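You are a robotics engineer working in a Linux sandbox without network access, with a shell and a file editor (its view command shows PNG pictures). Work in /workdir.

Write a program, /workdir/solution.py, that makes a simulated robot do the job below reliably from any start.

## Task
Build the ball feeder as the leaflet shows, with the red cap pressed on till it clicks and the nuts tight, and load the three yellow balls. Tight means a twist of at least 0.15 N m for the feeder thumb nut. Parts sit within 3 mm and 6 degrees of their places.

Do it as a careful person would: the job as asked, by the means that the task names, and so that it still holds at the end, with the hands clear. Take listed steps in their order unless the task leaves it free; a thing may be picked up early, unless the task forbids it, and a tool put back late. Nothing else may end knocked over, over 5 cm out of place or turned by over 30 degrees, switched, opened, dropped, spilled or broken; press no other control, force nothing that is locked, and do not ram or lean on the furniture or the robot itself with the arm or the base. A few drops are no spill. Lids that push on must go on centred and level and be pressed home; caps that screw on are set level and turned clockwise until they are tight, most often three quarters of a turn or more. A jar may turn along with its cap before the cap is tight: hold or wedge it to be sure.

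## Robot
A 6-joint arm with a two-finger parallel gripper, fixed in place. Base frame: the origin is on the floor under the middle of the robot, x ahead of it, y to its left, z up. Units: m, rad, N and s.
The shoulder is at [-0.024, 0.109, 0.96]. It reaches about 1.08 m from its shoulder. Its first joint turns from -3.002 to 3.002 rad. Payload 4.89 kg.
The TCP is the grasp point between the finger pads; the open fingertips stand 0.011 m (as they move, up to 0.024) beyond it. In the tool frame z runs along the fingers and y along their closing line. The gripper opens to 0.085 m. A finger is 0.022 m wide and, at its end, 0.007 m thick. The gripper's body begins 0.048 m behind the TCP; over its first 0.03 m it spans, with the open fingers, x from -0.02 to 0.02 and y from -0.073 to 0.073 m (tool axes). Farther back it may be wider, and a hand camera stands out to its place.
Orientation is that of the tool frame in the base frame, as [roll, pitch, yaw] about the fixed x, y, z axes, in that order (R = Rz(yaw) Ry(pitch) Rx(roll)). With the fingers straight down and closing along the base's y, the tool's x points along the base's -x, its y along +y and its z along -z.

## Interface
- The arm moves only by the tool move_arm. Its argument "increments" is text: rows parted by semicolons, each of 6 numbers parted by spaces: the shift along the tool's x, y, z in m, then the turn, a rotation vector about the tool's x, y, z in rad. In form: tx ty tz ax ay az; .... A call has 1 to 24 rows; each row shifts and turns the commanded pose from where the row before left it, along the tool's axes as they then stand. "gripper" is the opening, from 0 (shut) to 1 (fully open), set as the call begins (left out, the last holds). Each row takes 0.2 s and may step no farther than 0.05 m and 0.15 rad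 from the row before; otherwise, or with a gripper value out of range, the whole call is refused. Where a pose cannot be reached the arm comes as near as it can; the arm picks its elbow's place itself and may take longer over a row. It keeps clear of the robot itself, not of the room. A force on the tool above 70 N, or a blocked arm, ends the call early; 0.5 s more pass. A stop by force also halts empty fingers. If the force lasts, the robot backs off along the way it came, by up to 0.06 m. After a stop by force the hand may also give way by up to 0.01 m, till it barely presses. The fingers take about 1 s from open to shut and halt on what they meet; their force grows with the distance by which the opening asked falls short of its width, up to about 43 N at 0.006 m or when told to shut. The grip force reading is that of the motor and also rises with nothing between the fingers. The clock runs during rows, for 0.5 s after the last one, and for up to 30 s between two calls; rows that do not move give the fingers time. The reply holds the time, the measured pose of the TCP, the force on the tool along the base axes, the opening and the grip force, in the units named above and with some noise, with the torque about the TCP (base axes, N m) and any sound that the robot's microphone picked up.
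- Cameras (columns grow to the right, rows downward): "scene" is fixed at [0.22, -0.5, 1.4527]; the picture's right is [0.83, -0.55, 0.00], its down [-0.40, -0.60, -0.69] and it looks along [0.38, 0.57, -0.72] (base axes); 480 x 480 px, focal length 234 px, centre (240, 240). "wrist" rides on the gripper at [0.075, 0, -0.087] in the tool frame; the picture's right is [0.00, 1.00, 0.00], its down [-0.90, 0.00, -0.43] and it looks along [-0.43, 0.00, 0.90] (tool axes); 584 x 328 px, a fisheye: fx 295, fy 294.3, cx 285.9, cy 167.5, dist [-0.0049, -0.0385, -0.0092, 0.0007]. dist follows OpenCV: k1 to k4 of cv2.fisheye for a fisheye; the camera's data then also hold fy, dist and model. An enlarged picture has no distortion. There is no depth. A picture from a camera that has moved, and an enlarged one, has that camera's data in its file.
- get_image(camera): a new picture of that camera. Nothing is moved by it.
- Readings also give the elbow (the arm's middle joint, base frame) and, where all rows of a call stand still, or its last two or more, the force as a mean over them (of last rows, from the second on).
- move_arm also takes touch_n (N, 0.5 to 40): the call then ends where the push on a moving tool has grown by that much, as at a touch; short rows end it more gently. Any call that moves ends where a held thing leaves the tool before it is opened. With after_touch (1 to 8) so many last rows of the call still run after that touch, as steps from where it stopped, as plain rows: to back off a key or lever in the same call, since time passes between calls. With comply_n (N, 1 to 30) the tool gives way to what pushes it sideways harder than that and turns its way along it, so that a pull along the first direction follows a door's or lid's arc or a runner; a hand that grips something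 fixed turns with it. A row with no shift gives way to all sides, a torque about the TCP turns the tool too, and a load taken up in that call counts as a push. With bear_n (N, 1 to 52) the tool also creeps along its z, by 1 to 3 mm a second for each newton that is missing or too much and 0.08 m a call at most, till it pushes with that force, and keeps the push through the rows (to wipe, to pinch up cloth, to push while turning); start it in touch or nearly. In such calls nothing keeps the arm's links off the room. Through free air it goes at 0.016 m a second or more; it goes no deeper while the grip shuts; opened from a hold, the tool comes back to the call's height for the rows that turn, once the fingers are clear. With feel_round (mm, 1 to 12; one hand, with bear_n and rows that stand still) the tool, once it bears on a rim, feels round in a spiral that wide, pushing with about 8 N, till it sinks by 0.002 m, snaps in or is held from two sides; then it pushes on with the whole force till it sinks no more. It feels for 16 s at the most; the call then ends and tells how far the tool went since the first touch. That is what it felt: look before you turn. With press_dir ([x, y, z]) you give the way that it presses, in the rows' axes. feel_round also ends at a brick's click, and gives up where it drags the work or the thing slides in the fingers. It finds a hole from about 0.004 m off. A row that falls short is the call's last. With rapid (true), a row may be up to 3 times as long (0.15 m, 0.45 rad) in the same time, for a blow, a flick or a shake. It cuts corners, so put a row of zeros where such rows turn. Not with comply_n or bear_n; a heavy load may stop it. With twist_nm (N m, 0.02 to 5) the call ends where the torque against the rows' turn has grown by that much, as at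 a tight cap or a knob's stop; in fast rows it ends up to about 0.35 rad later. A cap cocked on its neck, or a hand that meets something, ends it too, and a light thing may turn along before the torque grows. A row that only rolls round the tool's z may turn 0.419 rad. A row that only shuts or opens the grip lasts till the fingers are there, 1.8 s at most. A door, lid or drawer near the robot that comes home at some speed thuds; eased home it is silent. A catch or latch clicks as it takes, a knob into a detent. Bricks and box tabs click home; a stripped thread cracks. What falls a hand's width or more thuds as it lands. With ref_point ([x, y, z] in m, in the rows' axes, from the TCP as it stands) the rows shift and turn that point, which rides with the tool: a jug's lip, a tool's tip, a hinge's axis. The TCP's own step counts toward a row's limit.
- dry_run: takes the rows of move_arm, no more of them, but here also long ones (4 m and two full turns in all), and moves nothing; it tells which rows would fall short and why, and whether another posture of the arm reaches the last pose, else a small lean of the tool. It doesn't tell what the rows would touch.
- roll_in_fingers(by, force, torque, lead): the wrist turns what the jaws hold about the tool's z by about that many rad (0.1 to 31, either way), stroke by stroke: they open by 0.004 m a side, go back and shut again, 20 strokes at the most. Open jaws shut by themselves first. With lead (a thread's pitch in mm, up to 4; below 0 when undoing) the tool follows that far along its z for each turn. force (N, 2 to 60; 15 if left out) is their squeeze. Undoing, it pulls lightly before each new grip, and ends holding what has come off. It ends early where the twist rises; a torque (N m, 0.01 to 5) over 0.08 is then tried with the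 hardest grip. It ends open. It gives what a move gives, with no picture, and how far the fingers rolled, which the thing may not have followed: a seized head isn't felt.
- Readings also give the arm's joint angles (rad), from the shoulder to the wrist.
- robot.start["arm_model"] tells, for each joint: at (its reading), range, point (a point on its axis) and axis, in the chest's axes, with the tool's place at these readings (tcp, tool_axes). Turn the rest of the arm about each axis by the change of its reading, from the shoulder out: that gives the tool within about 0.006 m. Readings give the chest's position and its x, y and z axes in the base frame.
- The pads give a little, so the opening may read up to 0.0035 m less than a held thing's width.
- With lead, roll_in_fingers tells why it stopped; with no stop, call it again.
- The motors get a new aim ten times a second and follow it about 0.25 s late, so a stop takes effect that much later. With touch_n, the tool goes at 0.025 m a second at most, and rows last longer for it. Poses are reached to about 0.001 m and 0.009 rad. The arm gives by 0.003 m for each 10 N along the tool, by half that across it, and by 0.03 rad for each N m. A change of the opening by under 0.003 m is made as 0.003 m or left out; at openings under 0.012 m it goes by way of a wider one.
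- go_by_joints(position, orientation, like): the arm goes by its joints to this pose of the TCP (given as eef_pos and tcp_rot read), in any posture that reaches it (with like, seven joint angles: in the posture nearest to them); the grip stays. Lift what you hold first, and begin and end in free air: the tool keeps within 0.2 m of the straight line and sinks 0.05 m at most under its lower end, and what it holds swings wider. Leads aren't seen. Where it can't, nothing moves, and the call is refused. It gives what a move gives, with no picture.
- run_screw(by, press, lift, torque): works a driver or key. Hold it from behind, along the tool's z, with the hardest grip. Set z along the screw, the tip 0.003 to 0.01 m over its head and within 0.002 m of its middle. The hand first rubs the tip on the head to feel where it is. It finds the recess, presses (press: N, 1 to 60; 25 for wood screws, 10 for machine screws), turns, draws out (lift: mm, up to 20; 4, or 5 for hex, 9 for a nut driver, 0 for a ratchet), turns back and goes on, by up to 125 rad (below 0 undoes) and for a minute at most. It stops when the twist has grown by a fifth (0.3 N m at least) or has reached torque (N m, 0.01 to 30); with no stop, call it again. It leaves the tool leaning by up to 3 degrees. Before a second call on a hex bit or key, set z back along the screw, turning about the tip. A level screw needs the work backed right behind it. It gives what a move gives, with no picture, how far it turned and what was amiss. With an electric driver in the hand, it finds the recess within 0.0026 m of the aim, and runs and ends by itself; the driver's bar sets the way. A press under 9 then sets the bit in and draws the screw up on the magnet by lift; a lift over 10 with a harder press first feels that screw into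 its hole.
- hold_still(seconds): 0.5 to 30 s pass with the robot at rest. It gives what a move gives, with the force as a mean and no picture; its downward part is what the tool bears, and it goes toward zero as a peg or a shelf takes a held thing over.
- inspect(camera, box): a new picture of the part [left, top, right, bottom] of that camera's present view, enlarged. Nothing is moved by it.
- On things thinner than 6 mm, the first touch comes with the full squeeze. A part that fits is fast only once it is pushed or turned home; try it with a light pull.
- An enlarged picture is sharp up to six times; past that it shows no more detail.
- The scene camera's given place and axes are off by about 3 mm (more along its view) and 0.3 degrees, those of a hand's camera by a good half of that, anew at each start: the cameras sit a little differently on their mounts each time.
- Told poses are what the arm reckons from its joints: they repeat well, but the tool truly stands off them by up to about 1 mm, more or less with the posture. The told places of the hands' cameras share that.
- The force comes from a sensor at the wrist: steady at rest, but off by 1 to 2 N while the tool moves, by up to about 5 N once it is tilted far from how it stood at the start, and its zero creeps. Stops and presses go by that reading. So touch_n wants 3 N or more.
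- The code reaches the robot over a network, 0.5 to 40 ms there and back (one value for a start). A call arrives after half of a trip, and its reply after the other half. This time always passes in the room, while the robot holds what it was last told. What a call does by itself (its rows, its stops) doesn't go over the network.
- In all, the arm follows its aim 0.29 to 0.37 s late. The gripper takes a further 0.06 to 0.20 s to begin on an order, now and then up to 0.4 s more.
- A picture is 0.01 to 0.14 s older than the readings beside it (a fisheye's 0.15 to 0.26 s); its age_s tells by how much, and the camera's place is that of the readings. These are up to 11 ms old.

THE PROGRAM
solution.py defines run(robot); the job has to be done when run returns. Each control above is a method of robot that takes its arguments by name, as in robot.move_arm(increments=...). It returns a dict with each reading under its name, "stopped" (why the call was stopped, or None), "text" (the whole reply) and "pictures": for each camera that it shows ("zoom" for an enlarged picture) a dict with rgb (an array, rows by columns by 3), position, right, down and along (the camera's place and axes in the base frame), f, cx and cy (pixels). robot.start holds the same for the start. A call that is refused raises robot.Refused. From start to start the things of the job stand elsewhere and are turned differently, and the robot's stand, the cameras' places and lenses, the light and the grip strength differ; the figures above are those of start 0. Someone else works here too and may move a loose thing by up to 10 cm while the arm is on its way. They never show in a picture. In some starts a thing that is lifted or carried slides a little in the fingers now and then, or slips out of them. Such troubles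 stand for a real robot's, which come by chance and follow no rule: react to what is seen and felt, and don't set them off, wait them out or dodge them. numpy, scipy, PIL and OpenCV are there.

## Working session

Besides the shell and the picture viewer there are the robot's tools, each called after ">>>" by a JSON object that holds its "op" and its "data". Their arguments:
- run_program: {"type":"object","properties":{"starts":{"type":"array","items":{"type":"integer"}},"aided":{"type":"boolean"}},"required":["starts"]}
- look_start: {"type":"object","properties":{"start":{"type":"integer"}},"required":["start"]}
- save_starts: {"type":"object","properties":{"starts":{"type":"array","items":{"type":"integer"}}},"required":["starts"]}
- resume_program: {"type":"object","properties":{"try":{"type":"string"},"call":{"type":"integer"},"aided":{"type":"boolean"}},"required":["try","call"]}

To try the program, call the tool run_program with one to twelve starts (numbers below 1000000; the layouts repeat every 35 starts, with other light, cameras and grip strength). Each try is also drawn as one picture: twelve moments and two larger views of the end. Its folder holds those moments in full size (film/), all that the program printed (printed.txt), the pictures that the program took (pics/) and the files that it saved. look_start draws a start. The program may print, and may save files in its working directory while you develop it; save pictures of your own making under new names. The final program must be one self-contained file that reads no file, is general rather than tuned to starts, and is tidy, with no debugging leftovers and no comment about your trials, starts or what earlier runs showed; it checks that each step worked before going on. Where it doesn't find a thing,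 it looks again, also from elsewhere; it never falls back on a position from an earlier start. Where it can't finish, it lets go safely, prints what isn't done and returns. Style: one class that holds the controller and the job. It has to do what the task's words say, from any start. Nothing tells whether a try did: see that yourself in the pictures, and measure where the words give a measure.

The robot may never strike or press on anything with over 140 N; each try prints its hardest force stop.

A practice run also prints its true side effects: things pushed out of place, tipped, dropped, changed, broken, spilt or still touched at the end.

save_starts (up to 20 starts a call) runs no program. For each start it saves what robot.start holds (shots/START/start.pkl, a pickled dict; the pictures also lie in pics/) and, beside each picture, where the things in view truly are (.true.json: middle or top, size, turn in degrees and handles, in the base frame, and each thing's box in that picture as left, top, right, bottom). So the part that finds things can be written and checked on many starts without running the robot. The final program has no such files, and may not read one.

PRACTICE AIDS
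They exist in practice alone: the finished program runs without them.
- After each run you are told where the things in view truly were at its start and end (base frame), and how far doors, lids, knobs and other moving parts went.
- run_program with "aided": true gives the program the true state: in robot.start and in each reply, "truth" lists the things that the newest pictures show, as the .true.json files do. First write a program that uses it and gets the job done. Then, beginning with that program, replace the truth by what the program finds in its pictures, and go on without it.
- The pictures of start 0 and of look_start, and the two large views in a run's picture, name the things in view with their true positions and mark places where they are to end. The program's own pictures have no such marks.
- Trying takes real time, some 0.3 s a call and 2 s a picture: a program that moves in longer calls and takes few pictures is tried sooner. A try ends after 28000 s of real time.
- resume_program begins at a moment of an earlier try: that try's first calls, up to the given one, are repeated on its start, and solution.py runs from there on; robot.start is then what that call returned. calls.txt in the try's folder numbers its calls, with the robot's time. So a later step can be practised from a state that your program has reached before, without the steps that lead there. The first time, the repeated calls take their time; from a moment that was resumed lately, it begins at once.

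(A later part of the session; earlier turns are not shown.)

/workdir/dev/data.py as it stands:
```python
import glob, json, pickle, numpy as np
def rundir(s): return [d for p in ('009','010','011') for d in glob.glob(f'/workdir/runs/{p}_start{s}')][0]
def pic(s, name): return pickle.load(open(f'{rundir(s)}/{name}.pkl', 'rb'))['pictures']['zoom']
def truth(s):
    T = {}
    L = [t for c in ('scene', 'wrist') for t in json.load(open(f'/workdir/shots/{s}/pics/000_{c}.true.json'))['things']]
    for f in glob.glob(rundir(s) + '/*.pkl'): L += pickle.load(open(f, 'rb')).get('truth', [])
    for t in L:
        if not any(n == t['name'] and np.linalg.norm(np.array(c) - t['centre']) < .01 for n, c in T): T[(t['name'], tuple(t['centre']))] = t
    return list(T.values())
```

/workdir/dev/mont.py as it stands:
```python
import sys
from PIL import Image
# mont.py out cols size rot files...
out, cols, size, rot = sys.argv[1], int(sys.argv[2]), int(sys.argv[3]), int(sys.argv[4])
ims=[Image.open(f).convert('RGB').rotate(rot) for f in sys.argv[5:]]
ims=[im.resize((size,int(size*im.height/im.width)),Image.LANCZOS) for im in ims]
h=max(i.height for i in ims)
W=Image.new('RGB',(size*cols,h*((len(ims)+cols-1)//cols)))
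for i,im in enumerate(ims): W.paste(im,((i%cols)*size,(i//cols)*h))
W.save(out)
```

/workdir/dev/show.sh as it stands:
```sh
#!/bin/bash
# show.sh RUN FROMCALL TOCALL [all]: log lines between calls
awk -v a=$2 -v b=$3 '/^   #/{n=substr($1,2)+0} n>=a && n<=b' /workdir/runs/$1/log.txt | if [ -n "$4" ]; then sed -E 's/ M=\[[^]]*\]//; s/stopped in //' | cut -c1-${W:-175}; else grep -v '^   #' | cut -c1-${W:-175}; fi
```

```bash
cd /workdir && cat src/c_vision.py
```

```text
    # ------------------------------------------------------------------ models of the parts

    @staticmethod
    def model(name, colour, folds, reversible, pieces):
        """Works out a part's voxels, surface points, edges and rounded sides."""
        angles = np.arange(128) * math.tau / 128
        normals = np.c_[np.cos(angles), np.sin(angles)]
        edges, sides, corners = [], [], []

        def line(path, spacing):
            steps = np.diff(path, axis=0)
            lengths = np.r_[0, np.cumsum(norm(steps, axis=1))]
            count = int(np.clip(lengths[-1] / spacing, 3, 90))
            at = (np.arange(count) + 0.5) / count * lengths[-1]
            points = np.stack([np.interp(at, lengths, column) for column in path.T], 1)
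            return np.c_[points, unit(steps[np.searchsorted(lengths, at) - 1])]

        for piece in pieces:
            reach = normals @ piece.outline[:, :2].T + piece.outline[:, 2]
            piece.reach = reach.max(1)
            outer = piece.outline[reach.argmax(1)]
            piece.rims = [np.c_[outer[:, :2] + normals * (outer[:, 2:] + by), np.full(128, z)][:, piece.axes]
                          for z, by in piece.levels]
            corners += piece.rims
        corners = np.vstack(corners)
        low, high = corners.min(0), corners.max(0)
        size = (high - low).max()
        spacing = math.sqrt(size / 0.03) * 1.5 * MM
        for piece in pieces if name != 'ball' else []:
            edges += [line(np.vstack([rim, rim[:1]]), spacing) for rim in piece.rims]
            for first, second in zip(piece.rims, piece.rims[1:]):
                if len(piece.outline) > 1 and not piece.outline[:, 2].any():
                    hull = (normals @ piece.outline[:, :2].T).argmax(0)
                    edges += [line(np.array([first[k], second[k]]), spacing) for k in hull
                              if norm(first[k] - second[k]) > 6 * MM]
                elif piece.role == 'solid' and norm(first[0] - second[0]) > 3 * MM:
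                    sides.append((first, second, np.cross(np.roll(first, 1, 0) - np.roll(first, -1, 0), second - first)))

        pitch = max(0.5 * MM, size / 160)
        origin = low - 2.5 * pitch
        ticks = [origin[k] + pitch * np.arange(int((high[k] - low[k]) / pitch) + 7) for k in range(3)]
        voxels = np.zeros([len(t) for t in ticks], bool)
        for piece in sorted(pieces, key=lambda piece: piece.role == 'hole'):
            if piece.role in ('solid', 'hole'):
                order = np.argsort(piece.axes)
                u, v, w = (ticks[k] for k in order)
                outside = (u[:, None, None] * normals[:, 0] + v[:, None] * normals[:, 1] - piece.reach).max(2)
                inside = outside[..., None] < np.interp(w, *piece.levels.T, left=-1, right=-1)
                voxels.transpose(order)[inside] = piece.role == 'solid'
        core = ndimage.binary_erosion(voxels)
        skin = origin + pitch * np.argwhere(voxels & ~core)

        def thinned(cell):
            return skin[np.unique((skin // cell).astype(int) @ [1, 1000, 1000000], return_index=True)[1]]

        return Record(name=name, colour=colour, folds=folds, reversible=reversible, height=high[2],
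                      centre=np.array([0, 0, min(high[2], 0.08) / 2 if name != 'base' else 0.012]),
                      radius=norm(corners[:, :2], axis=1).max(), size=size, spacing=spacing,
                      proof=1.45 if colour == 'clear' else 1.65,
                      edges=np.vstack(edges) if edges else np.zeros((0, 6)), sides=sides,
                      inlays=[piece.rims[0] for piece in pieces if piece.role == 'inlay'],
                      core=core, origin=origin, pitch=pitch, skin=thinned(2 * MM), cloud=thinned(5 * MM))

    @staticmethod
    def contours(part, eye):
        """Points and directions of a part's edges and of its outline as seen from the eye, in its own frame."""
        found = [part.edges]
        if part.name == 'ball':
            sight = eye - part.centre
            shrink = (part.radius / norm(sight)) ** 2
            across = unit(np.cross(sight, [1.0, 0.3, 0.0]))
            angles = np.arange(64)[:, None] * math.tau / 64
            spokes = np.cos(angles) * across + np.sin(angles) * np.cross(unit(sight), across)
            found.append(np.c_[part.centre + shrink * sight + part.radius * math.sqrt(1 - shrink) * spokes,
                               np.cross(unit(sight), spokes)])
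        for first, second, normals in part.sides:
            facing = ((eye - first) * normals).sum(1) > 0
            for k in np.flatnonzero(facing != np.roll(facing, 1)):
                span = second[k] - first[k]
                count = max(2, int(norm(span) / part.spacing))
                points = first[k] + (np.arange(count)[:, None] + 0.5) / count * span
                found.append(np.c_[points, np.tile(unit(span), (count, 1))])
        return np.vstack(found)

    @staticmethod
    def hides(part, pose, points, eye):
        """Which of the points the part at this pose hides from the eye."""
        back = inverse(pose)
        points = apply(back, points)
        rays = unit(apply(back, eye) - points)
        ends = (part.origin + np.array([[0], [1]]) * part.pitch * (np.array(part.core.shape) - 1))[:, None]
        crossings = (ends - points) / np.where(abs(rays) < 1e-9, 1e-9, rays)
        enter = np.maximum(crossings.min(0).max(1), 1.5 * part.pitch)
        leave = crossings.max(0).min(1)
        hit = np.flatnonzero(leave > enter)
        steps = enter[hit, None] + (leave - enter)[hit, None] * np.linspace(0, 1, 70)[:-1] ** 1.5
        cells = np.rint((points[hit, None] + steps[..., None] * rays[hit, None] - part.origin) / part.pitch).astype(int)
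        hidden = np.zeros(len(points), bool)
        hidden[hit] = part.core[cells[..., 0], cells[..., 1], cells[..., 2]].any(1)
        return hidden

    # ------------------------------------------------------------------ pictures

    @staticmethod
    def camera_pose(picture):
        left, _, right = np.linalg.svd(np.stack([picture['right'], picture['down'], picture['along']], 1))
        pose = shift(*picture['position'])
        pose[:3, :3] = left @ right
        return pose

    def view_of(self, picture, shrink=1.0):
        """A pinhole picture with its camera, the hand's state and how well each pixel fits each colour."""
        rgb = cv2.resize(picture['rgb'].astype(np.float32), None, fx=shrink, fy=shrink, interpolation=cv2.INTER_AREA)
        logs = np.log(cv2.GaussianBlur(rgb, (0, 0), 1.3) + 6)
        tones = np.dstack([logs[..., 0] - logs[..., 1], logs[..., 1] - logs[..., 2], logs.mean(2)])
        if self.wood is None:
            self.wood = self.wood_tone(tones[::4, ::4].reshape(-1, 3))
        red, yellow, light = np.moveaxis(tones - self.wood, 2, 0).astype(np.float32)
        blue = ramp(yellow, -0.38, -0.55)
        neutral = ramp(red + yellow, -0.12, -0.26) * (1 - blue)
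        dark = ramp(light, -0.55, -0.8)
        dull = ramp(red + yellow, -0.06, -0.18) * (1 - blue)
        warm = ramp(red, 0.15, 0.28)
        around = cv2.resize(ndimage.median_filter((red + yellow)[6::12, 6::12], 17), red.shape[::-1])
        pale = ramp(np.clip(around, -0.02, 0.08) - red - yellow, 0.04, 0.1) * (1 - blue)
        colours = {'blue': blue, 'neutral': neutral, 'grey': neutral * (1 - dark), 'black': dull * dark,
                   'clear': pale * ramp(light, -1.1, -0.8), 'paper': neutral * ramp(light, -0.25, -0.05),
                   'yellow': ramp(yellow, 0.25, 0.45) * (1 - warm), 'orange': warm * ramp(yellow, 0.0, 0.12),
                   'red': ramp(red, 0.3, 0.5) * ramp(yellow, 0.12, 0.0)}
        brass = ramp(yellow, 0.1, 0.25) * (1 - warm) * ramp(cv2.blur(colours['black'], (25, 25)), 0.2, 0.3)
        colours['black and brass'] = cv2.morphologyEx(np.maximum(colours['black'], brass), cv2.MORPH_CLOSE, np.ones((5, 5)))
        image = cv2.GaussianBlur(16 * np.sqrt(rgb + 4), (0, 0), 0.8)
        slope = np.sqrt(sum((cv2.Sobel(image, -1, k, 1 - k) ** 2).sum(2) for k in (0, 1))) / 8
        return Record(told=self.camera_pose(picture), f=picture['f'] * shrink,
                      middle=np.array([picture['cx'], picture['cy']]) * shrink - 0.5,
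                      image=image, busy=ramp(slope, 2.5, 10), colours=colours, light=light,
                      foreign=ramp(np.hypot(red, yellow), 0.14, 0.22),
                      tool=self.tool.copy(), opening=self.opening, held=self.held_thing())

    @staticmethod
    def wood_tone(tones):
        """The tone of the bench: the commonest warm hue, as it looks where it is well lit."""
        warm = tones[tones[:, :2].sum(1) >= np.percentile(tones[:, :2].sum(1), 50)]
        hue = np.median(warm[:, :2], 0)
        for _ in range(4):
            wood = tones[norm(tones[:, :2] - hue, axis=1) < 0.1]
            hue = np.median(wood[:, :2], 0)
        return np.r_[hue, np.percentile(wood[:, 2], 85)]

    def camera(self, view):
        return view.told @ self.mount

    def project(self, view, points):
        local = apply(inverse(self.camera(view)), points)
        return local[..., :2] / np.maximum(local[..., 2:], 1e-3) * view.f + view.middle

    def on_plane(self, view, pixels, height):
        camera = self.camera(view)
        pixels = (np.asarray(pixels, float) - view.middle) / view.f
        rays = np.concatenate([pixels, np.ones_like(pixels[..., :1])], -1) @ camera[:3, :3].T
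        return camera[:3, 3] + rays * (height - camera[2, 3]) / np.minimum(rays[..., 2:], -0.1)

    def in_frame(self, view, points, margin=3):
        pixels = self.project(view, points)
        return ((pixels > margin) & (pixels < np.array(view.light.shape[::-1]) - margin)).all(-1)

    def visible(self, view, points, things):
        """Which points show in the picture and aren't behind these things, the held part or the fingers."""
        eye = self.camera(view)[:3, 3]
        seen = self.in_frame(view, points)
        for thing in things + [view.held] * (view.held is not None):
            if thing.part.colour != 'clear' or len(things) == 1 and thing is things[0]:
                seen[seen] = ~self.hides(thing.part, thing.pose, points[seen], eye)
        local, eye = (apply(inverse(view.tool), p) for p in (points, eye))
        for x in (-0.012, 0.0, 0.012):
            share = (x - local[:, :1]) / (eye[0] - local[:, :1])
            _, y, z = (local + share * (eye - local)).T
            seen &= ~((share[:, 0] > 0) & (abs(y) > view.opening / 2 - MM) & (abs(y) < view.opening / 2 + 0.03)
                      & (z < self.fingertip(view.opening) + MM))
        return seen

    @staticmethod
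    def sample(image, pixels):
        pixels = pixels.astype(np.float32)
        return cv2.remap(image, pixels[..., 0], pixels[..., 1], cv2.INTER_LINEAR, borderMode=cv2.BORDER_REPLICATE)

    # ------------------------------------------------------------------ fitting edges

    def match_edges(self, view, things, reach, behind=()):
        """The things' visible edge points, each with the picture's nearest strong edge across it."""
        eye = self.camera(view)[:3, 3]
        points, tangents = [], []
        for thing in things:
            contour = self.contours(thing.part, apply(inverse(thing.pose), eye))
            points.append(apply(thing.pose, contour[:, :3]))
            tangents.append(contour[:, 3:] @ thing.pose[:3, :3].T)
        points, tangents = np.vstack(points), np.vstack(tangents)
        seen = self.visible(view, points, list(things) + list(behind))
        if seen.sum() < 8:
            return None
        points, tangents = points[seen], tangents[seen]
        pixels = self.project(view, points)
        along = unit(self.project(view, points + 1e-4 * tangents) - pixels)
        across = along[:, ::-1] * [-1, 1]
        offsets = np.arange(-reach - 1.5, reach + 1.6, 0.5)
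        probes = pixels[:, None] + offsets[:, None] * across[:, None]
        profile = sum(self.sample(view.image, probes + k * along[:, None]) for k in (-2, 0, 2)) / 3
        slope = norm(profile[:, 2:] - profile[:, :-2], axis=2)
        backing = np.ones_like(slope)
        if len(things) == 1 and things[0].part.colour in VIVID:
            paint = view.colours[things[0].part.colour]
            backing = np.maximum(*(self.sample(paint, probes[:, 1:-1] + k * across[:, None]) for k in (-3, 3)))
            backing = 0.15 + 0.85 * ramp(backing, 0.0, 0.5)
        backing = backing[:, 1:-1]
        before, here, after = slope[:, :-2], slope[:, 1:-1], slope[:, 2:]
        offsets = offsets[2:-2]
        merit = backing * np.sqrt(here) * (here >= before) * (here >= after) * np.exp(-0.5 * (offsets / reach) ** 2)
        best = np.arange(len(points)), merit.argmax(1)
        bend = np.minimum(before[best] - 2 * here[best] + after[best], -1e-6)
        offset = offsets[best[1]] + 0.25 * np.clip((before[best] - after[best]) / bend, -2, 2)
        weight = backing[best] * ramp(here[best], 1.0, 4.0) * (merit[best] > 0)
        return Record(view=view, points=points, across=across, offset=offset, weight=weight,
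                      found=pixels + offset[:, None] * across)

    def fit(self, things, views, slack, reaches=(12, 7, 4, 2.5, 2), axes=None, calibrate=False, behind=()):
        """Moves the things, as one body, onto their edges in the views; tells what share of the edges fit.

        The slack is how far they may be off, along and about the given axes. With calibrate, the camera's
        place on its mount is fitted as well.
        """
        anchor = placed(np.eye(4) if axes is None else axes, apply(things[0].pose, things[0].part.centre))
        stiffness = np.r_[slack, [0.004] * 3, [0.005] * 3] ** -2.0
        total = np.zeros(12)
        free = slice(0, 12 if calibrate else 6)
        for reach in reaches:
            matches = [m for m in (self.match_edges(view, things, reach, behind) for view in views) if m]
            if not matches:
                return 0.0
            weights = np.concatenate([m.weight for m in matches])
            for _ in range(3):
                rows, errors = [], []
                for m in matches:
                    camera = self.camera(m.view)
                    local = apply(inverse(camera), m.points)
                    errors.append(((m.found - self.project(m.view, m.points)) * m.across).sum(1))
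                    pull = np.c_[m.across, -(m.across * local[:, :2]).sum(1) / local[:, 2]] * m.view.f / local[:, 2:]
                    push = pull @ camera[:3, :3].T @ anchor[:3, :3]
                    rows.append(np.c_[push, np.cross(apply(inverse(anchor), m.points), push),
                                      -pull, -np.cross(local, pull)])
                rows, errors = np.vstack(rows)[:, free], np.concatenate(errors)
                trust = weights / (1 + (errors / (reach / 3)) ** 2) / max(1.5, reach / 2) ** 2
                step = np.zeros(12)
                step[free] = np.linalg.solve(rows.T @ (rows * trust[:, None]) + np.diag(stiffness[free]),
                                             rows.T @ (trust * errors) - (stiffness * total)[free])
                total += step
                motion = anchor @ shift(*step[:3]) @ turn(*step[3:6]) @ inverse(anchor)
                anchor = placed(anchor, apply(motion, anchor[:3, 3]))
                self.mount = self.mount @ shift(*step[6:9]) @ turn(*step[9:])
                for thing in things:
                    thing.pose = motion @ thing.pose
                for m in matches:
                    m.points = apply(motion, m.points)
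        return float(np.mean(weights * (abs(errors) < 1.3)))

    def likeness(self, view, thing, behind=()):
        """How well the view bears out the thing at its pose, from 0 to 3.

        It sums the share of the model's edges that the picture shows, the share of the picture's edges
        within the outline that the model accounts for, and the share of the thing that has its colour.
        """
        match = self.match_edges(view, [thing], 2, behind)
        if not match:
            return 0.0
        inside, drawn = np.zeros((2, *view.busy.shape), np.uint8)
        cv2.fillConvexPoly(inside, cv2.convexHull(np.rint(match.found).astype(np.int32)), 1)
        half = 0.6 * thing.part.spacing * view.f / norm(self.middle(thing) - view.told[:3, 3])
        along = half * match.across[:, ::-1] * [-1, 1]
        cv2.polylines(drawn, np.rint(np.stack([match.found - along, match.found + along], 1)).astype(np.int32), False, 1, 4)
        return float(np.mean(match.weight * (abs(match.offset) < 1.3)) + self.painted(view, thing, behind)
                     + (view.busy * inside * drawn).sum() / ((view.busy * inside).sum() + 1))

    def painted(self, view, thing, behind=()):
        """How much of what shows of the thing has its colour, from 0 to 1."""
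        body = apply(thing.pose, thing.part.cloud)
        body = body[self.visible(view, body, list(behind))]
        share = self.sample(view.colours[thing.part.colour], self.project(view, body)[None]).mean() if len(body) else 0
        return min(1.0, share / 0.85)

    # ------------------------------------------------------------------ spotting parts

    def stances(self, part):
        """The ways in which a part may rest, as orientations with the height of its centre."""
        step = 0.35 if part.size < 0.11 else 0.14
        headings = np.arange(0, math.tau / part.folds - 0.01, step) if part.folds else [0.0]
        found = [(turn(z=a), part.centre[2]) for a in headings]
        if 'ball' not in part.name and part.size < 0.11:
            span = math.pi if part.reversible else math.tau
            found += [(turn(z=a) @ turn(y=math.pi / 2), part.radius) for a in np.arange(0, span - 0.01, math.pi / 12)]
        if not part.reversible and part.name not in ('base', 'motor'):
            found += [(turn(z=a) @ turn(y=math.pi), part.height - part.centre[2]) for a in headings]
        return found

    def silhouette(self, view, thing, scale):
        """The thing's shape in the picture at this scale, as a patch and the pixel of its corner."""
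        pixels = np.rint((self.project(view, apply(thing.pose, thing.part.skin)) + 0.5) * scale - 0.5).astype(int)
        pixels = np.clip(pixels, -400, 900)
        corner = pixels.min(0) - 4
        patch = np.zeros(pixels.max(0)[::-1] - corner[::-1] + 5, np.uint8)
        patch[pixels[:, 1] - corner[1], pixels[:, 0] - corner[0]] = 1
        return cv2.morphologyEx(patch, cv2.MORPH_CLOSE, np.ones((3, 3), np.uint8)), corner

    def stencil(self, view, thing, scale, inlays=()):
        """A kernel that rewards colour in the thing's silhouette and none round it or on these inlays, and its corner."""
        patch, corner = self.silhouette(view, thing, scale)
        eye = apply(inverse(thing.pose), self.camera(view)[:3, 3])
        for rim in inlays:
            if (eye[2] - rim[0, 2]) * (rim[0, 2] - thing.part.centre[2]) > 0:
                pixels = (self.project(view, apply(thing.pose, rim[::8])) + 0.5) * scale - 0.5 - corner
                cv2.fillConvexPoly(patch, np.int32(16 * pixels), 0, shift=4)
        fringe = cv2.dilate(patch, np.ones((7, 7), np.uint8)) - cv2.dilate(patch, np.ones((3, 3), np.uint8))
        return (patch / patch.sum() - 0.8 * fringe / fringe.sum()).astype(np.float32), corner

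    @staticmethod
    def coarse(layer, scale):
        return cv2.resize(layer, None, fx=scale, fy=scale, interpolation=cv2.INTER_AREA)

    def coarse_scale(self, view):
        """The scale at which a pixel of this view covers about 1.5 mm of the bench."""
        return min(1.0, (self.camera(view)[2, 3] - self.bench) / view.f / (1.5 * MM))

    def cover(self, view, things, scale, shape):
        """The mask of all that these things cover in the picture."""
        mask = np.zeros(shape, np.uint8)
        for thing in things:
            if self.in_frame(view, apply(thing.pose, thing.part.cloud)).any():
                patch, corner = self.silhouette(view, thing, scale)
                mask |= cv2.warpAffine(patch, np.float32([[1, 0, corner[0]], [0, 1, corner[1]]]), shape[::-1])
        return mask

    @staticmethod
    def around(mask):
        return cv2.dilate(mask, np.ones((15, 15))) > cv2.dilate(mask, np.ones((5, 5)))

    def blends_in(self, view, thing):
        """How much of the thing's surroundings, the feeder apart, has the thing's own colour."""
        scale = self.coarse_scale(view)
        paint = self.coarse(view.colours[thing.part.colour], scale)
        mask, feeder = (self.cover(view, things, scale, paint.shape) for things in ([thing], self.built))
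        return (paint * (feeder == 0))[self.around(mask)].mean() if mask.any() else 1.0

    def level(self, view, pixel):
        """The height of what a part that shows at this pixel would rest on: a floor of the feeder, or a board."""
        for thing in self.built[::-1]:
            top = thing.pose[2, 3] + 0.006
            if thing.part.size > 0.11 and norm((self.on_plane(view, pixel, top) - thing.pose[:3, 3])[:2]) < 0.075:
                return top
        return self.bench + BOARD

    def guesses(self, view, part, paint, scale):
        """Poses at which the part's silhouette matches a patch of its colour."""
        _, _, blobs, middles = cv2.connectedComponentsWithStats(
            cv2.morphologyEx((paint > 0.5).astype(np.uint8), cv2.MORPH_CLOSE, np.ones((3, 3), np.uint8)))
        pad = int(part.size / (1.5 * MM))
        padded = cv2.copyMakeBorder(paint, pad, pad, pad, pad, cv2.BORDER_CONSTANT, value=0.3)
        found = []
        for (left, top, width, depth, area), middle in zip(blobs[1:], middles[1:]):
            if area < 0.5 * (part.radius / (1.5 * MM)) ** 2:
                continue
            height = self.bench if part.name == 'base' else self.level(view, middle / scale)
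            window = padded[top:top + depth + 2 * pad, left:left + width + 2 * pad]
            for attitude, lift in self.stances(part):
                spot = self.on_plane(view, middle / scale, height + lift)
                thing = Record(part=part, pose=placed(attitude, spot) @ shift(*-part.centre))
                kernel, corner = self.stencil(view, thing, scale)
                if kernel.shape[0] >= window.shape[0] or kernel.shape[1] >= window.shape[1]:
                    continue
                merit = cv2.matchTemplate(window, kernel, cv2.TM_CCORR)
                peaks = (merit > 0.35) & (merit == cv2.dilate(merit, np.ones((9, 9), np.uint8)))
                for row, column in np.argwhere(peaks):
                    moved = np.array([column + left, row + top]) - pad - corner
                    point = self.on_plane(view, (middle + moved) / scale, height + lift)
                    found.append(Record(part=part, pose=placed(attitude, point) @ shift(*-part.centre),
                                        merit=merit[row, column]))
        chosen = []
        for thing in sorted(found, key=lambda thing: -thing.merit):
            near = [other for other in chosen if norm(self.middle(other) - self.middle(thing)) < 0.3 * part.size]
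            alike = [other for other in near if abs(tilt_of(other.pose) - tilt_of(thing.pose)) < 0.1]
            if len(alike) < 1 + (not part.reversible) + 2 * (part.folds == 1) and all(other.merit < thing.merit + 0.2 for other in near):
                chosen.append(thing)
        return chosen

    @staticmethod
    def middle(thing):
        return apply(thing.pose, thing.part.centre)

    def spot(self, view, names):
        """The loose parts of these names that the view shows, each with its rivals in other stances."""
        scale = self.coarse_scale(view)
        foreign = self.coarse(view.foreign, scale)
        feeder = np.full(foreign.shape, '', 'U20')
        for thing in self.built:
            feeder[self.cover(view, [thing], scale, foreign.shape) > 0] = thing.part.colour
        foreign *= feeder == ''
        options = []
        for part in (self.parts[name] for name in names):
            paint = self.coarse(view.colours[part.colour], scale)
            if part.colour not in VIVID:
                paint *= np.isin(feeder, ['', 'grey', 'orange'] if part.name in self.strays else [''])
            paint *= feeder != part.colour
            known = [Record(part=part, pose=t.pose, merit=0.5) for t in self.loose if t.part is part and t.score > 2.9]
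            for thing in self.guesses(view, part, paint, scale) + known:
                share = self.fit([thing], [view], [0.005, 0.005, 0.005, 0.08, 0.08, 0.15], (9, 6, 4, 2.5, 2))
                thing.shown = self.visible(view, apply(thing.pose, part.cloud), []).mean()
                if share > 0.35 and thing.shown > 0.45:
                    thing.mask = self.cover(view, [thing], scale, foreign.shape)
                    thing.score = (thing.merit + self.likeness(view, thing) + 0.05 * (tilt_of(thing.pose) < 0.4)
                                   - 1.5 * max(0.0, foreign[self.around(thing.mask)].mean() - 0.35))
                    options.append(thing)
        options.sort(key=lambda thing: -thing.score)
        found, taken = [], np.zeros(foreign.shape, bool)
        for thing in (option for option in options if option.score > 2.4):
            if taken[thing.mask > 0].mean() < 0.35:
                taken |= thing.mask > 0
                thing.view = view
                thing.rivals = [t.pose for t in options if t.part is thing.part and t.score > thing.score - 0.7
                                and norm(self.middle(t) - self.middle(thing)) < 0.4 * thing.part.size]
                found.append(thing)
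        return found
```

```bash
cd /workdir && ls runs/030_start106 | grep -v pkl | sed -n 1,400p | tr '\n' ' ' | cut -c1-3000; echo; dev/show.sh 030_start106 300 365
```

```text
calls.txt d006_measure_base_base.jpg d008_measure_base_base.jpg d011_measure_base_base.jpg d013_measure_base_base.jpg d016_measure_base_base.jpg d019_scan.jpg d021_scan.jpg d023_scan.jpg d026_scan.jpg d028_tri_chute.jpg d033_confirm_chute.jpg d038_hand_chute.jpg d041_hand_chute.jpg d042_check_base_base.jpg d050_seated_chute.jpg d053_scan.jpg d055_tri_motor.jpg d058_confirm_motor.jpg d064_hand_motor.jpg d066_hand_motor.jpg d067_check_base_base.jpg d077_seated_motor.jpg d080_scan.jpg d082_tri_long_spacer.jpg d086_confirm_long_spacer.jpg d092_hand_long_spacer.jpg d095_hand_long_spacer.jpg d096_check_base_base.jpg d108_seated_long_spacer.jpg d111_scan.jpg d113_tri_long_spacer.jpg d117_confirm_long_spacer.jpg d123_hand_long_spacer.jpg d125_hand_long_spacer.jpg d126_check_base_base.jpg d133_seated_long_spacer.jpg d136_scan.jpg d138_tri_long_spacer.jpg d142_confirm_long_spacer.jpg d149_hand_long_spacer.jpg d151_hand_long_spacer.jpg d152_check_base_base.jpg d159_seated_long_spacer.jpg d162_scan.jpg d164_tri_lower_deck.jpg d168_confirm_lower_deck.jpg d176_hand_lower_deck.jpg d179_hand_lower_deck.jpg d180_check_base_base.jpg d195_seated_lower_deck.jpg d198_scan.jpg d200_tri_pocket_disc.jpg d204_confirm_pocket_disc.jpg d210_hand_pocket_disc.jpg d212_hand_pocket_disc.jpg d213_check_base_base.jpg d220_seated_pocket_disc.jpg d223_scan.jpg d225_tri_cap.jpg d229_confirm_cap.jpg d235_hand_cap.jpg d238_hand_cap.jpg d239_check_base_base.jpg d253_seated_cap.jpg d256_scan.jpg d258_tri_short_spacer.jpg d262_confirm_short_spacer.jpg d268_hand_short_spacer.jpg d270_hand_short_spacer.jpg d271_check_base_base.jpg d278_seated_short_spacer.jpg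 d281_scan.jpg d283_tri_short_spacer.jpg d287_confirm_short_spacer.jpg d295_hand_short_spacer.jpg d297_hand_short_spacer.jpg d298_check_base_base.jpg d312_seated_short_spacer.jpg d315_scan.jpg d317_tri_short_spacer.jpg d321_scan.jpg d321_spot.jpg d324_scan.jpg d326_tri_short_spacer.jpg d330_confirm_short_spacer.jpg d334_scan.jpg d336_tri_short_spacer.jpg d340_scan.jpg d340_spot.jpg d343_scan.jpg d345_tri_short_spacer.jpg d349_confirm_short_spacer.jpg d355_hand_short_spacer.jpg d362_scan.jpg d364_tri_short_spacer.jpg d367_scan.jpg d367_spot.jpg d369_scan.jpg d371_tri_short_spacer.jpg d375_scan.jpg d377_tri_short_spacer.jpg d380_scan.jpg d380_spot.jpg d382_scan.jpg d384_tri_short_spacer.jpg d388_scan.jpg d390_tri_short_spacer.jpg d393_scan.jpg d395_tri_short_spacer.jpg d398_scan.jpg d400_tri_short_spacer.jpg d403_scan.jpg d405_tri_short_spacer.jpg d408_scan.jpg d410_tri_short_spacer.jpg d413_scan.jpg d415_tri_short_spacer.jpg d419_scan.jpg d421_tri_short_spacer.jpg d424_scan.jpg d426_tri_short_spacer.jpg d429_scan.jpg d431_tri_short_spacer.jpg d434_scan.jpg d436_tri_short_spacer.jpg d439_scan.jpg d441_tri_short_spacer.jpg d444_scan.jpg d446_tri_short_spacer.jpg d450_scan.jpg d452_tri_short_spacer.jpg d455_scan.jpg d457_tri_short_spacer.jpg d460_scan.jpg d462_tri_short_spacer.jpg d465_scan.jpg d467_tri_short_spacer.jpg d470_scan.jpg d472_

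  align 2 calls, miss [-0.26  0.2  -0.58] [4.97 3.75 5.07]
  lower left -0.4
  fit seated short spacer view 312 share 0.94 like 2.43 moved [-0.08  1.33 -0.04] [ 0.01 -0.17  0.35] 
STEP 10 short spacer after call 312 wall 876
  scan 315 0.7s ball 3.74, short spacer 3.59, tube 2.89
  tri short spacer True view 317 mid [ 801.64 -192.53  747.56] foot 0.2 tilt 90.0 like 2.76 views 315 317 0.8s
  takes short spacer {} 0 1.1s
  scan 321 1.1s 
  spot [540.25 486.   739.85]
  scan 324 0.6s ball 3.72, short spacer 3.55, tube 2.93
  tri short spacer True view 326 mid [ 801.56 -192.71  747.39] foot 0.2 tilt 90.0 like 2.75 views 324 326 0.8s
  takes short spacer {'snug': True} 4 3.3s
  plan short spacer 0.1s cost 4.73 width 42 play 6 firm 0.50 low 9.5 take [  0.     0.   -95.82] put [-0. -0. 30.] to tilt 90
  fit confirm short spacer view 330 share 0.40 like 1.14 moved [ 0.67  1.19 -0.  ] [-0.   -0.    0.17] 
MISHAP the short spacer does not show where it was
STEP 10 short spacer after call 331 wall 926
  scan 334 0.6s ball 3.67, short spacer 3.21, tube 2.93
  tri short spacer True view 336 mid [ 801.7  -192.25  747.38] foot 0.2 tilt 90.0 like 2.53 views 334 336 0.9s
  takes short spacer {} 0 1.2s
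  scan 340 2.4s nut 2.71, tube 2.71, nut 2.58, nut 2.50, tube 2.43
  spot [567.22 373.74 739.85]
  scan 343 0.6s ball 3.64, short spacer 3.30, tube 2.85
  tri short spacer True view 345 mid [ 801.77 -192.16  747.42] foot 0.2 tilt 90.0 like 2.57 views 343 345 0.8s
  takes short spacer {'snug': True} 4 3.3s
  plan short spacer 0.0s cost 5.01 width 42 play 6 firm 0.50 low 9.5 take [  0.     0.   -95.65] put [-0. -0. 15.] to tilt 90
  fit confirm short spacer view 349 share 0.39 like 1.15 moved [ 0.61  0.37 -0.  ] [-0.   -0.   -0.02] 
  align 1 calls, miss [-0.09  0.5   0.64] [-3.14 -1.29  0.23]
  inhand short spacer view 355 like 2.56 moved [0.11 1.15 0.63] [ 0.01 -0.    0.01] True 0.1s
MISHAP the short spacer slipped out of the fingers
STEP 10 short spacer after call 359 wall 1002
  scan 362 0.3s short spacer 2.50
  tri short spacer True view 364 mid [665.81 115.78 827.72] foot 80.5 tilt 90.0 like 2.28 views 362 364 1.1s
  takes short spacer {} 0 1.5s
```

View /workdir/start0/pics/000_scene.png

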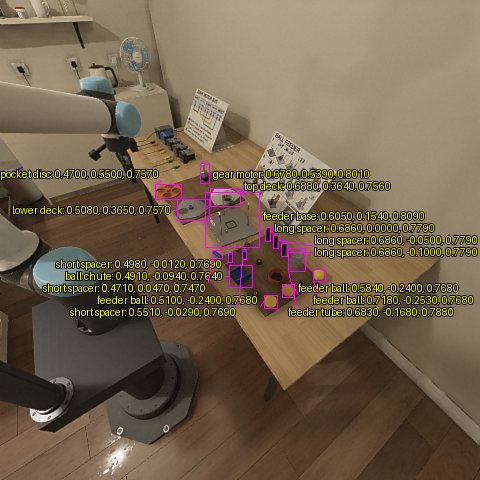

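```bash
cd /workdir && cat dev/tv.py; python3 dev/mont.py /tmp/a.png 3 520 0 runs/030_start106/d334_scan.jpg runs/030_start106/d340_spot.jpg runs/030_start106/d019_scan.jpg runs/030_start123/d4[5-6]*_spot.jpg runs/028_start34/d0*_spot.jpg; ls runs/028_start*/d*spot* runs/030_start*/d*spot*
```

```text
import sys,time; sys.path.insert(0,'/workdir/dev')
from data import *
import os; os.makedirs('/tmp/w',exist_ok=True); os.chdir('/tmp/w')
exec(open('/workdir/dev/clean.py').read()+open('/workdir/dev/debug.py').read())
class R0: start=pickle.load(open('/workdir/shots/0/start.pkl','rb')); n=0
J=FeederJob(R0)
def V(s,n):
    d=pickle.load(open(f'{rundir(s)}/{n}.pkl','rb')); a=d['arm']; J.tool=shift(*a['eef_pos']); J.tool[:3,:3]=Rotation.from_euler('xyz',a['tcp_rot']).as_matrix()
    return J.view_of(d['pictures']['zoom'])
def RV(run,n,dist=None):
    d=pickle.load(open(glob.glob('/workdir/runs/%s/v%03d.pkl'%(run,n))[0],'rb'))
    for k in KEYS:
        if k in d: setattr(J,k,rich(J,d[k]))
    J.tool=d['tool']; J.opening=d['opening']; R0.n=n
    pic={**d['pic'],'rgb':cv2.imdecode(d['png'],1)}
    if dist: d['shrink']=min(1,dist/pic['f']/.0002)
    return J.view_of(pic,d.get('shrink',1.0))
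def sheet(ims,cols,size=None,out='/tmp/a.png'):
    ims=[np.dstack([i*255]*3).astype(np.uint8) if i.ndim==2 else i for i in ims]
    if size: ims=[cv2.resize(i,(size,size*i.shape[0]//i.shape[1]),interpolation=cv2.INTER_AREA) for i in ims]
    ims+=[ims[0]*0]*(-len(ims)%cols)
    cv2.imwrite(out,np.vstack([np.hstack(ims[i:i+cols]) for i in range(0,len(ims),cols)])[...,::-1])
runs/028_start34/d032_spot.jpg
runs/028_start34/d066_spot.jpg
runs/028_start57/d247_spot.jpg
runs/028_start57/d288_spot.jpg
runs/028_start57/d414_spot.jpg
runs/028_start57/d445_spot.jpg
runs/028_start57/d600_spot.jpg
runs/028_start59/d230_spot.jpg
runs/028_start59/d260_spot.jpg
runs/028_start59/d295_spot.jpg
runs/028_start64/d062_spot.jpg
runs/030_start106/d321_spot.jpg
runs/030_start106/d340_spot.jpg
runs/030_start106/d367_spot.jpg
runs/030_start106/d380_spot.jpg
runs/030_start106/d486_spot.jpg
runs/030_start108/d263_spot.jpg
runs/030_start116/d233_spot.jpg
runs/030_start116/d269_spot.jpg
runs/030_start116/d507_spot.jpg
runs/030_start123/d429_spot.jpg
runs/030_start123/d467_spot.jpg
```

View /tmp/a.png

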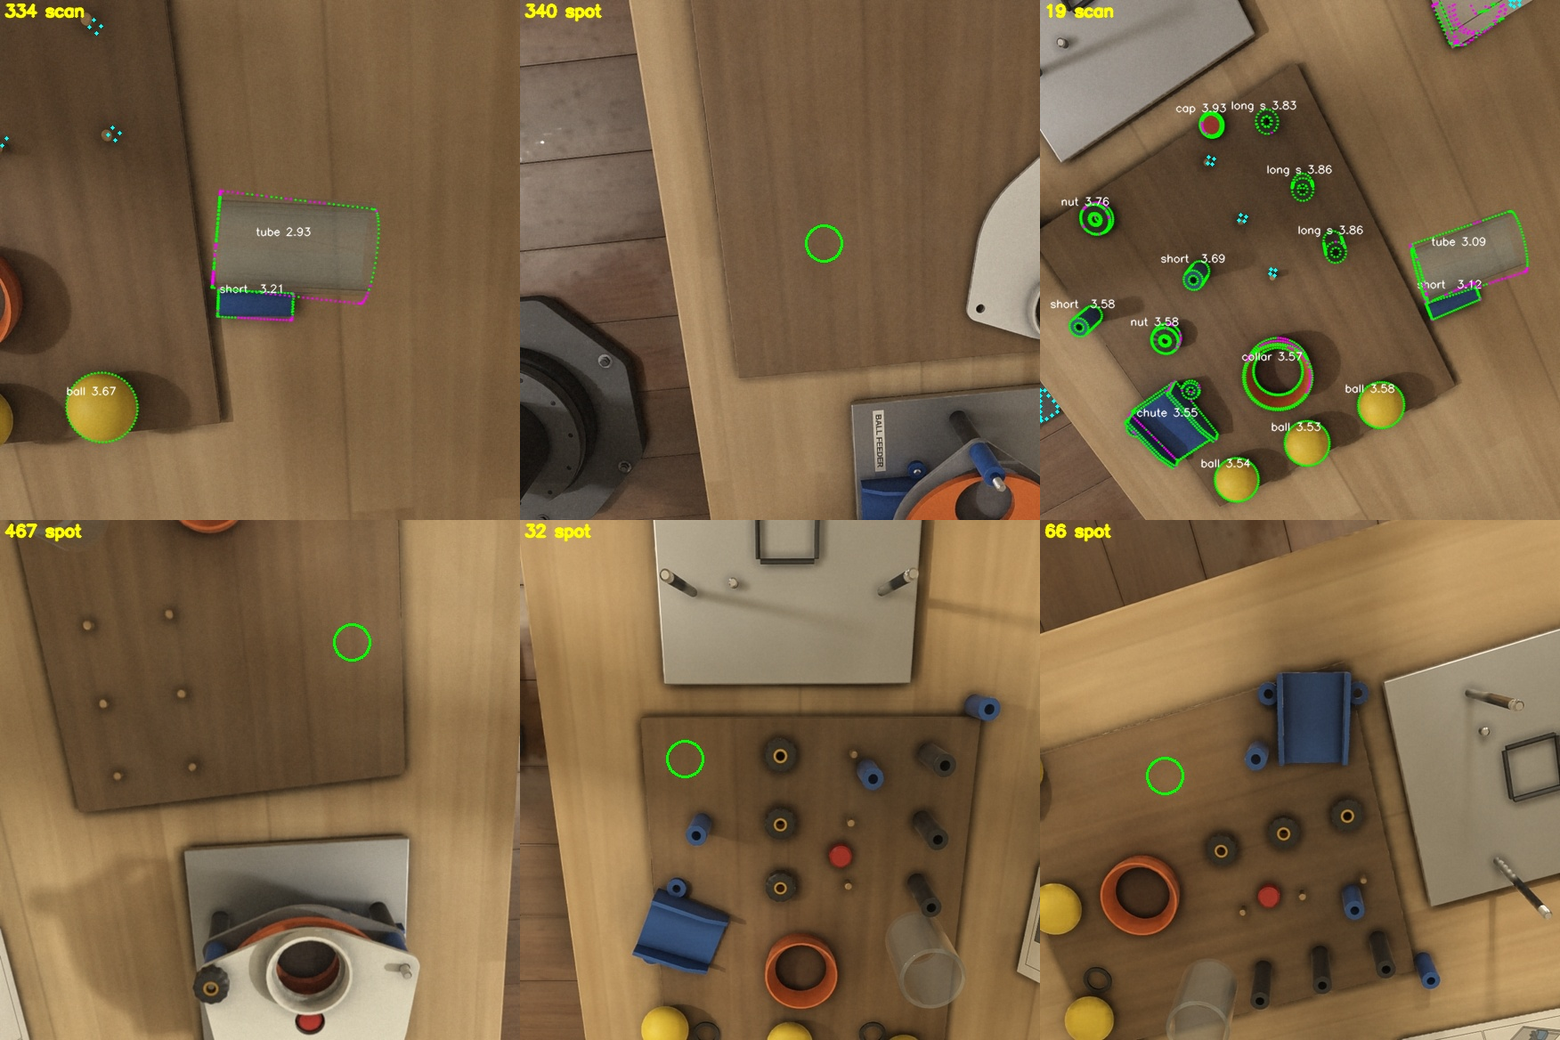

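```bash
cd /workdir && grep -n "STEP\|MISHAP" runs/030_start124/log.txt | sed -n 12,24p; n=$(grep -n "feel_round" runs/030_start124/log.txt | cut -d: -f1 | tr '\n' ' '); echo $n; grep -n "not to be seen" runs/030_start124/log.txt | head -1
```

```text
442:STEP 11 top deck after call 376 wall 1197
480:STEP 12 nut after call 408 wall 1320
524:MISHAP the nut is not to be seen on its seat
526:STEP 12 nut after call 447 wall 2061
628:MISHAP the nut does not go onto its seat
641:STEP 12 nut after call 547 wall 2906
745:MISHAP the nut does not go onto its seat
758:STEP 12 nut after call 649 wall 3724
859:MISHAP the nut does not go onto its seat
872:STEP 12 nut after call 748 wall 4647
970:MISHAP the nut does not go onto its seat
983:STEP 12 nut after call 844 wall 5500
1082:MISHAP the nut does not go onto its seat
117 157 192 198 236 274 311 355 394 434 472 509 561 564 580 583 600 603 620 623 674 677 695 698 716 719 737 740 786 789 807 810 829 832 851 854 901 904 922 925 942 945 962 965 1015 1018 1034 1037 1053 1056 1074 1077 1124 1127 1144 1147 1163 1166 1184 1187 1236 1239 1256 1259 1278 1281 1297 1300
524:MISHAP the nut is not to be seen on its seat
```

```bash
cd /workdir && sed -n 496,560p runs/030_start124/log.txt | cut -c1-260
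```

```text
   #421 t789 move  n=5 p=[597.7 -32.5 801.2] F=[0.9, -0.5, -0.9] M=[0.09, 0.13, 0.0] w=24.1 g=37  
   #422 t790 move  n=4 p=[597.7 -32.7 827.9] F=[0.9, -0.7, -1.1] M=[0.12, 0.14, -0.01] w=24.1 g=36  
  inhand nut view 423 like 2.36 moved [-0.01 -1.19  0.09] [0.01 0.04 0.13] True 0.1s
   #424 t793 move  n=10 p=[560.4  93.4 918.3] F=[1.1, -0.6, -0.2] M=[0.09, 0.16, 0.02] w=24.1 g=37  
  inhand nut view 425 like 2.39 moved [ 0.07 -0.05  0.43] [0.02 0.   0.07] True 0.1s
  fit check_base base view 426 share 0.81  moved [-1.11 -0.25  0.  ] [-0.    0.    0.01] 
   #427 t795 move {'touch_n': 5} n=3 p=[559.9  93.3 910.2] F=[0.7, -0.4, -0.5] M=[0.07, 0.09, 0.02] w=24.1 g=37  
   #428 t796 move  n=1 p=[559.8  93.3 910.1] F=[0.9, -0.6, -0.7] M=[0.09, 0.12, 0.03] w=24.1 g=37  
  align 1 calls, miss [ 0.13  0.13 -0.18] [6.05 1.32 3.19]
   #429 t798 move {'touch_n': 4} n=10 p=[559.4  93.5 905.1] F=[0.2, 0.4, -1.3] M=[0.09, 0.16, 0.01] w=24.1 g=37 stopped in row 6: the force on the tool  
   #430 t799 hold {'seconds': 1.0} n=1 p=[559.6  93.5 905.6] F=[0.3, 0.3, -0.3] M=[0.11, 0.16, 0.01] w=24.1 g=36  
   #431 t800 move {'touch_n': 4} n=7 p=[559.4  93.6 905.2] F=[0.0, 0.5, -1.4] M=[0.09, 0.1, 0.0] w=24.1 g=36 stopped in row 3: the force on the tool  
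   #432 t802 hold {'seconds': 1.0} n=1 p=[559.4  93.6 905.3] F=[-0.6, 0.6, -1.0] M=[0.11, 0.1, 0.01] w=24.1 g=37  
   #433 t819 move {'bear_n': 6, 'feel_round': 3, 'press_dir': [-0.0, 0.0126, 0.9999]} n=2 p=[550.6  92.8 899.3] F=[0.0, -4.1, 7.9] M=[0.11, 0.1, 0.03] w=24.1 g=36  {'the tool went since the first touch': [-0.0084, -0.0006, -0.0002]}
   #434 t820 move {'touch_n': 4} n=3 p=[550.7  92.7 899.3] F=[-0.9, -2.6, 0.4] M=[-0.05, 0.03, 0.04] w=24.1 g=37 stopped in row 3: the force on the tool  
   #435 t822 hold {'seconds': 1.0} n=1 p=[550.7  92.8 899.3] F=[1.2, -4.3, 0.0] M=[0.0, 0.07, 0.03] w=24.1 g=36  
  lower left -0.6
   #436 t887 roll {'by': 31.0, 'lead': 1.0, 'torque': 0.25, 'force': 15} n=1 p=[552.1  92.9 898.3] F=[0.5, -0.5, -0.7] M=[0.09, 0.06, 0.02] w=35.6 g=0  {'fingers rolled': 18.326, 'strokes': 7}
   #437 t949 roll {'by': 31.0, 'lead': 1.0, 'torque': 0.25, 'force': 15} n=1 p=[551.2  92.2 897.9] F=[0.2, -0.8, -0.7] M=[0.14, 0.02, 0.01] w=35.6 g=0  {'fingers rolled': 15.708, 'strokes': 6}
   #438 t984 roll {'by': 31.0, 'lead': 1.0, 'torque': 0.25, 'force': 15} n=1 p=[551.1  92.  898.3] F=[0.7, -0.5, -0.6] M=[0.07, 0.07, 0.01] w=36.3 g=0 the twist at the wrist rose to the torque asked for {'fingers rolled': 3.962, 'strokes': 4}
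   #439 t985 move {'gripper': 0.39} n=2 p=[551.1  92.  898.3] F=[0.8, -0.6, -0.8] M=[0.09, 0.11, 0.03] w=33.3 g=0  
   #440 t987 move  n=5 p=[551.2  92.1 924.7] F=[0.6, -0.6, -1.0] M=[0.11, 0.09, 0.01] w=33.3 g=0  
  fit seated nut view 441 share 0.14 like 1.15 moved [-0.88 -1.35 -0.03] [ 0.01  0.02 -0.03] 
   #442 t988 move  n=1 p=[551.2  92.1 949. ] F=[0.5, -0.4, -0.9] M=[0.05, 0.06, 0.0] w=33.3 g=0  
   #443 t990 move {'gripper': 1.0} n=7 p=[ 560.1  143.8 1022.6] F=[0.0, -0.1, -0.5] M=[0.01, -0.04, -0.02] w=85.1 g=0  
  fit seated nut view 444 share 0.15 like 1.02 moved [-0.27  0.91 -0.01] [ 0.02 -0.03  0.04] 
   #445 t994 move {'gripper': 1.0} n=17 p=[662.7  95.2 993.2] F=[1.9, -0.7, -1.1] M=[0.1, 0.28, 0.05] w=85.1 g=0  
  fit seated nut view 446 share 0.20 like 1.12 moved [-0.71  0.39  0.  ] [-0.01 -0.01 -0.06] 
MISHAP the nut is not to be seen on its seat
   #447 t996 move  n=3 p=[662.7  95.2 993.3] F=[1.8, -0.6, -1.0] M=[0.09, 0.27, 0.04] w=85.1 g=0  
STEP 12 nut after call 447 wall 2061
  fit seated nut view 448 share 0.20 like 1.04 moved [-0.58  0.25 -0.  ] [-0.03 -0.01 -0.02] 
   #449 t997 move  n=1 p=[662.5  95.1 997.8] F=[1.9, -0.9, -1.2] M=[0.14, 0.3, 0.02] w=85.1 g=0  
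   #450 t999 move {'gripper': 1.0} n=10 p=[ 596.1  125.8 1023. ] F=[1.5, -0.3, -1.2] M=[0.04, 0.23, 0.0] w=85.1 g=0  
  fit seated nut view 451 share 0.17 like 0.94 moved [-0.35 -0.57  0.  ] [-0.05 -0.01  0.04] 
   #452 t1002 move {'gripper': 1.0} n=11 p=[457.8  77.7 992.2] F=[-0.5, -0.8, 0.2] M=[0.14, -0.03, 0.02] w=85.1 g=0  
  fit seated nut view 453 share 0.11 like 1.14 moved [-0.6  -0.65 -0.01] [ 0.01 -0.02  0.01] 
   #454 t1004 move  n=1 p=[457.5  77.8 999.5] F=[-0.7, -1.0, -0.3] M=[0.15, -0.08, 0.03] w=85.1 g=0  
   #455 t1007 move {'gripper': 1.0} n=13 p=[ 525.5 -179.2 1062. ] F=[0.8, -0.7, -0.6] M=[0.08, 0.13, 0.0] w=85.1 g=0  
  scan 456 1.2s ball 3.84, collar 3.84, ball 3.83, ball ring 3.26, nut 2.64, ball ring 2.55, nut 2.48
   #457 t1010 move {'gripper': 1.0} n=9 p=[ 595.8 -123.   909.2] F=[1.2, -0.5, -0.7] M=[0.06, 0.17, 0.0] w=85.1 g=0  
  tri nut True view 458 mid [ 521.96 -166.7   755.12] foot 8.2 tilt 0.0 like 2.19 views 456 458 1.6s
  takes nut {} 455 3.1s
  plan nut 0.1s cost 0.42 width 24 play 10 firm 1.00 low 12.0 take [-0.   0.  -6.6] put [-0.19  0.17 -6.56] to tilt 0
   #459 t1016 move  n=1 p=[ 595.8 -122.7  933.2] F=[1.4, -0.5, -1.1] M=[0.05, 0.22, -0.03] w=85.1 g=0  
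   #460 t1021 move {'gripper': 0.39} n=21 p=[ 523.2 -166.7  852. ] F=[0.6, -0.7, -0.6] M=[0.1, 0.08, 0.02] w=33.7 g=0  
   #461 t1024 move {'touch_n': 5} n=13 p=[ 523.  -166.4  803. ] F=[0.5, -0.6, -0.3] M=[0.11, 0.06, 0.04] w=33.7 g=0  
  fit confirm nut view 462 share 0.60 like 2.39 moved [-0.74  0.7   0.  ] [-0.   -0.   -0.16] 
   #463 t1025 move  n=1 p=[ 522.3 -165.7  802.8] F=[0.7, -0.5, -0.1] M=[0.09, 0.07, 0.04] w=33.7 g=0  
   #464 t1026 move  n=1 p=[ 521.3 -166.4  802.9] F=[0.7, -0.5, -0.5] M=[0.08, 0.07, 0.04] w=33.7 g=0  
  align 1 calls, miss [-0.2   0.38 -0.87] [-1.01  5.15  0.52]
   #465 t1029 move {'touch_n': 4} n=9 p=[ 521.3 -165.9  776.1] F=[0.6, -0.9, -0.6] M=[0.15, 0.07, 0.01] w=33.7 g=0  
   #466 t1030 move {'gripper': 0.0} n=2 p=[ 521.3 -165.9  776.1] F=[0.6, -0.6, -0.4] M=[0.09, 0.06, 0.01] w=24.1 g=37  
   #467 t1032 move  n=5 p=[ 521.5 -166.   800.9] F=[0.5, -0.7, -1.0] M=[0.1, 0.06, -0.01] w=24.1 g=36  
   #468 t1033 move  n=4 p=[ 521.5 -166.2  828.2] F=[0.7, -0.8, -1.0] M=[0.14, 0.1, 0.02] w=24.1 g=37  
  inhand nut view 469 like 2.29 moved [-0.03 -0.78 -0.07] [-0.01  0.01  0.08] True 0.1s
   #470 t1037 move  n=14 p=[560.6  93.2 918.1] F=[0.7, -0.5, -0.5] M=[0.09, 0.08, 0.03] w=24.1 g=36  
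  inhand nut view 471 like 2.38 moved [0.02 0.05 0.13] [0.01 0.01 0.09] True 0.1s
  fit check_base base view 472 share 0.80  moved [-5.24 -2.73 -0.03] [ 0.    0.   -2.04] 
   #473 t1039 move {'touch_n': 5} n=4 p=[553.1  92.2 909.9] F=[0.3, -0.8, -0.8] M=[0.12, 0.03, 0.02] w=24.1 g=36  
  align 0 calls, miss [-0.4  -0.08  0.03] [ 2.64  1.88 -1.03]
   #474 t1040 move {'touch_n': 4} n=10 p=[553.1  92.2 909.9] F=[0.5, -0.8, 0.1] M=[0.1, 0.03, 0.03] w=24.1 g=37 stopped in row 3: the force on the tool  
   #475 t1042 hold {'seconds': 1.0} n=1 p=[553.1  92.2 909.9] F=[0.3, -0.6, -0.3] M=[0.09, 0.04, 0.01] w=24.1 g=37  
   #476 t1043 move {'touch_n': 4} n=10 p=[553.1  92.2 909.9] F=[0.6, -0.7, -0.2] M=[0.1, 0.04, 0.02] w=24.1 g=38 stopped in row 3: the force on the tool  
   #477 t1044 hold {'seconds': 1.0} n=1 p=[553.1  92.2 909.9] F=[0.5, -0.8, -0.4] M=[0.13, 0.05, 0.02] w=24.1 g=37  
```

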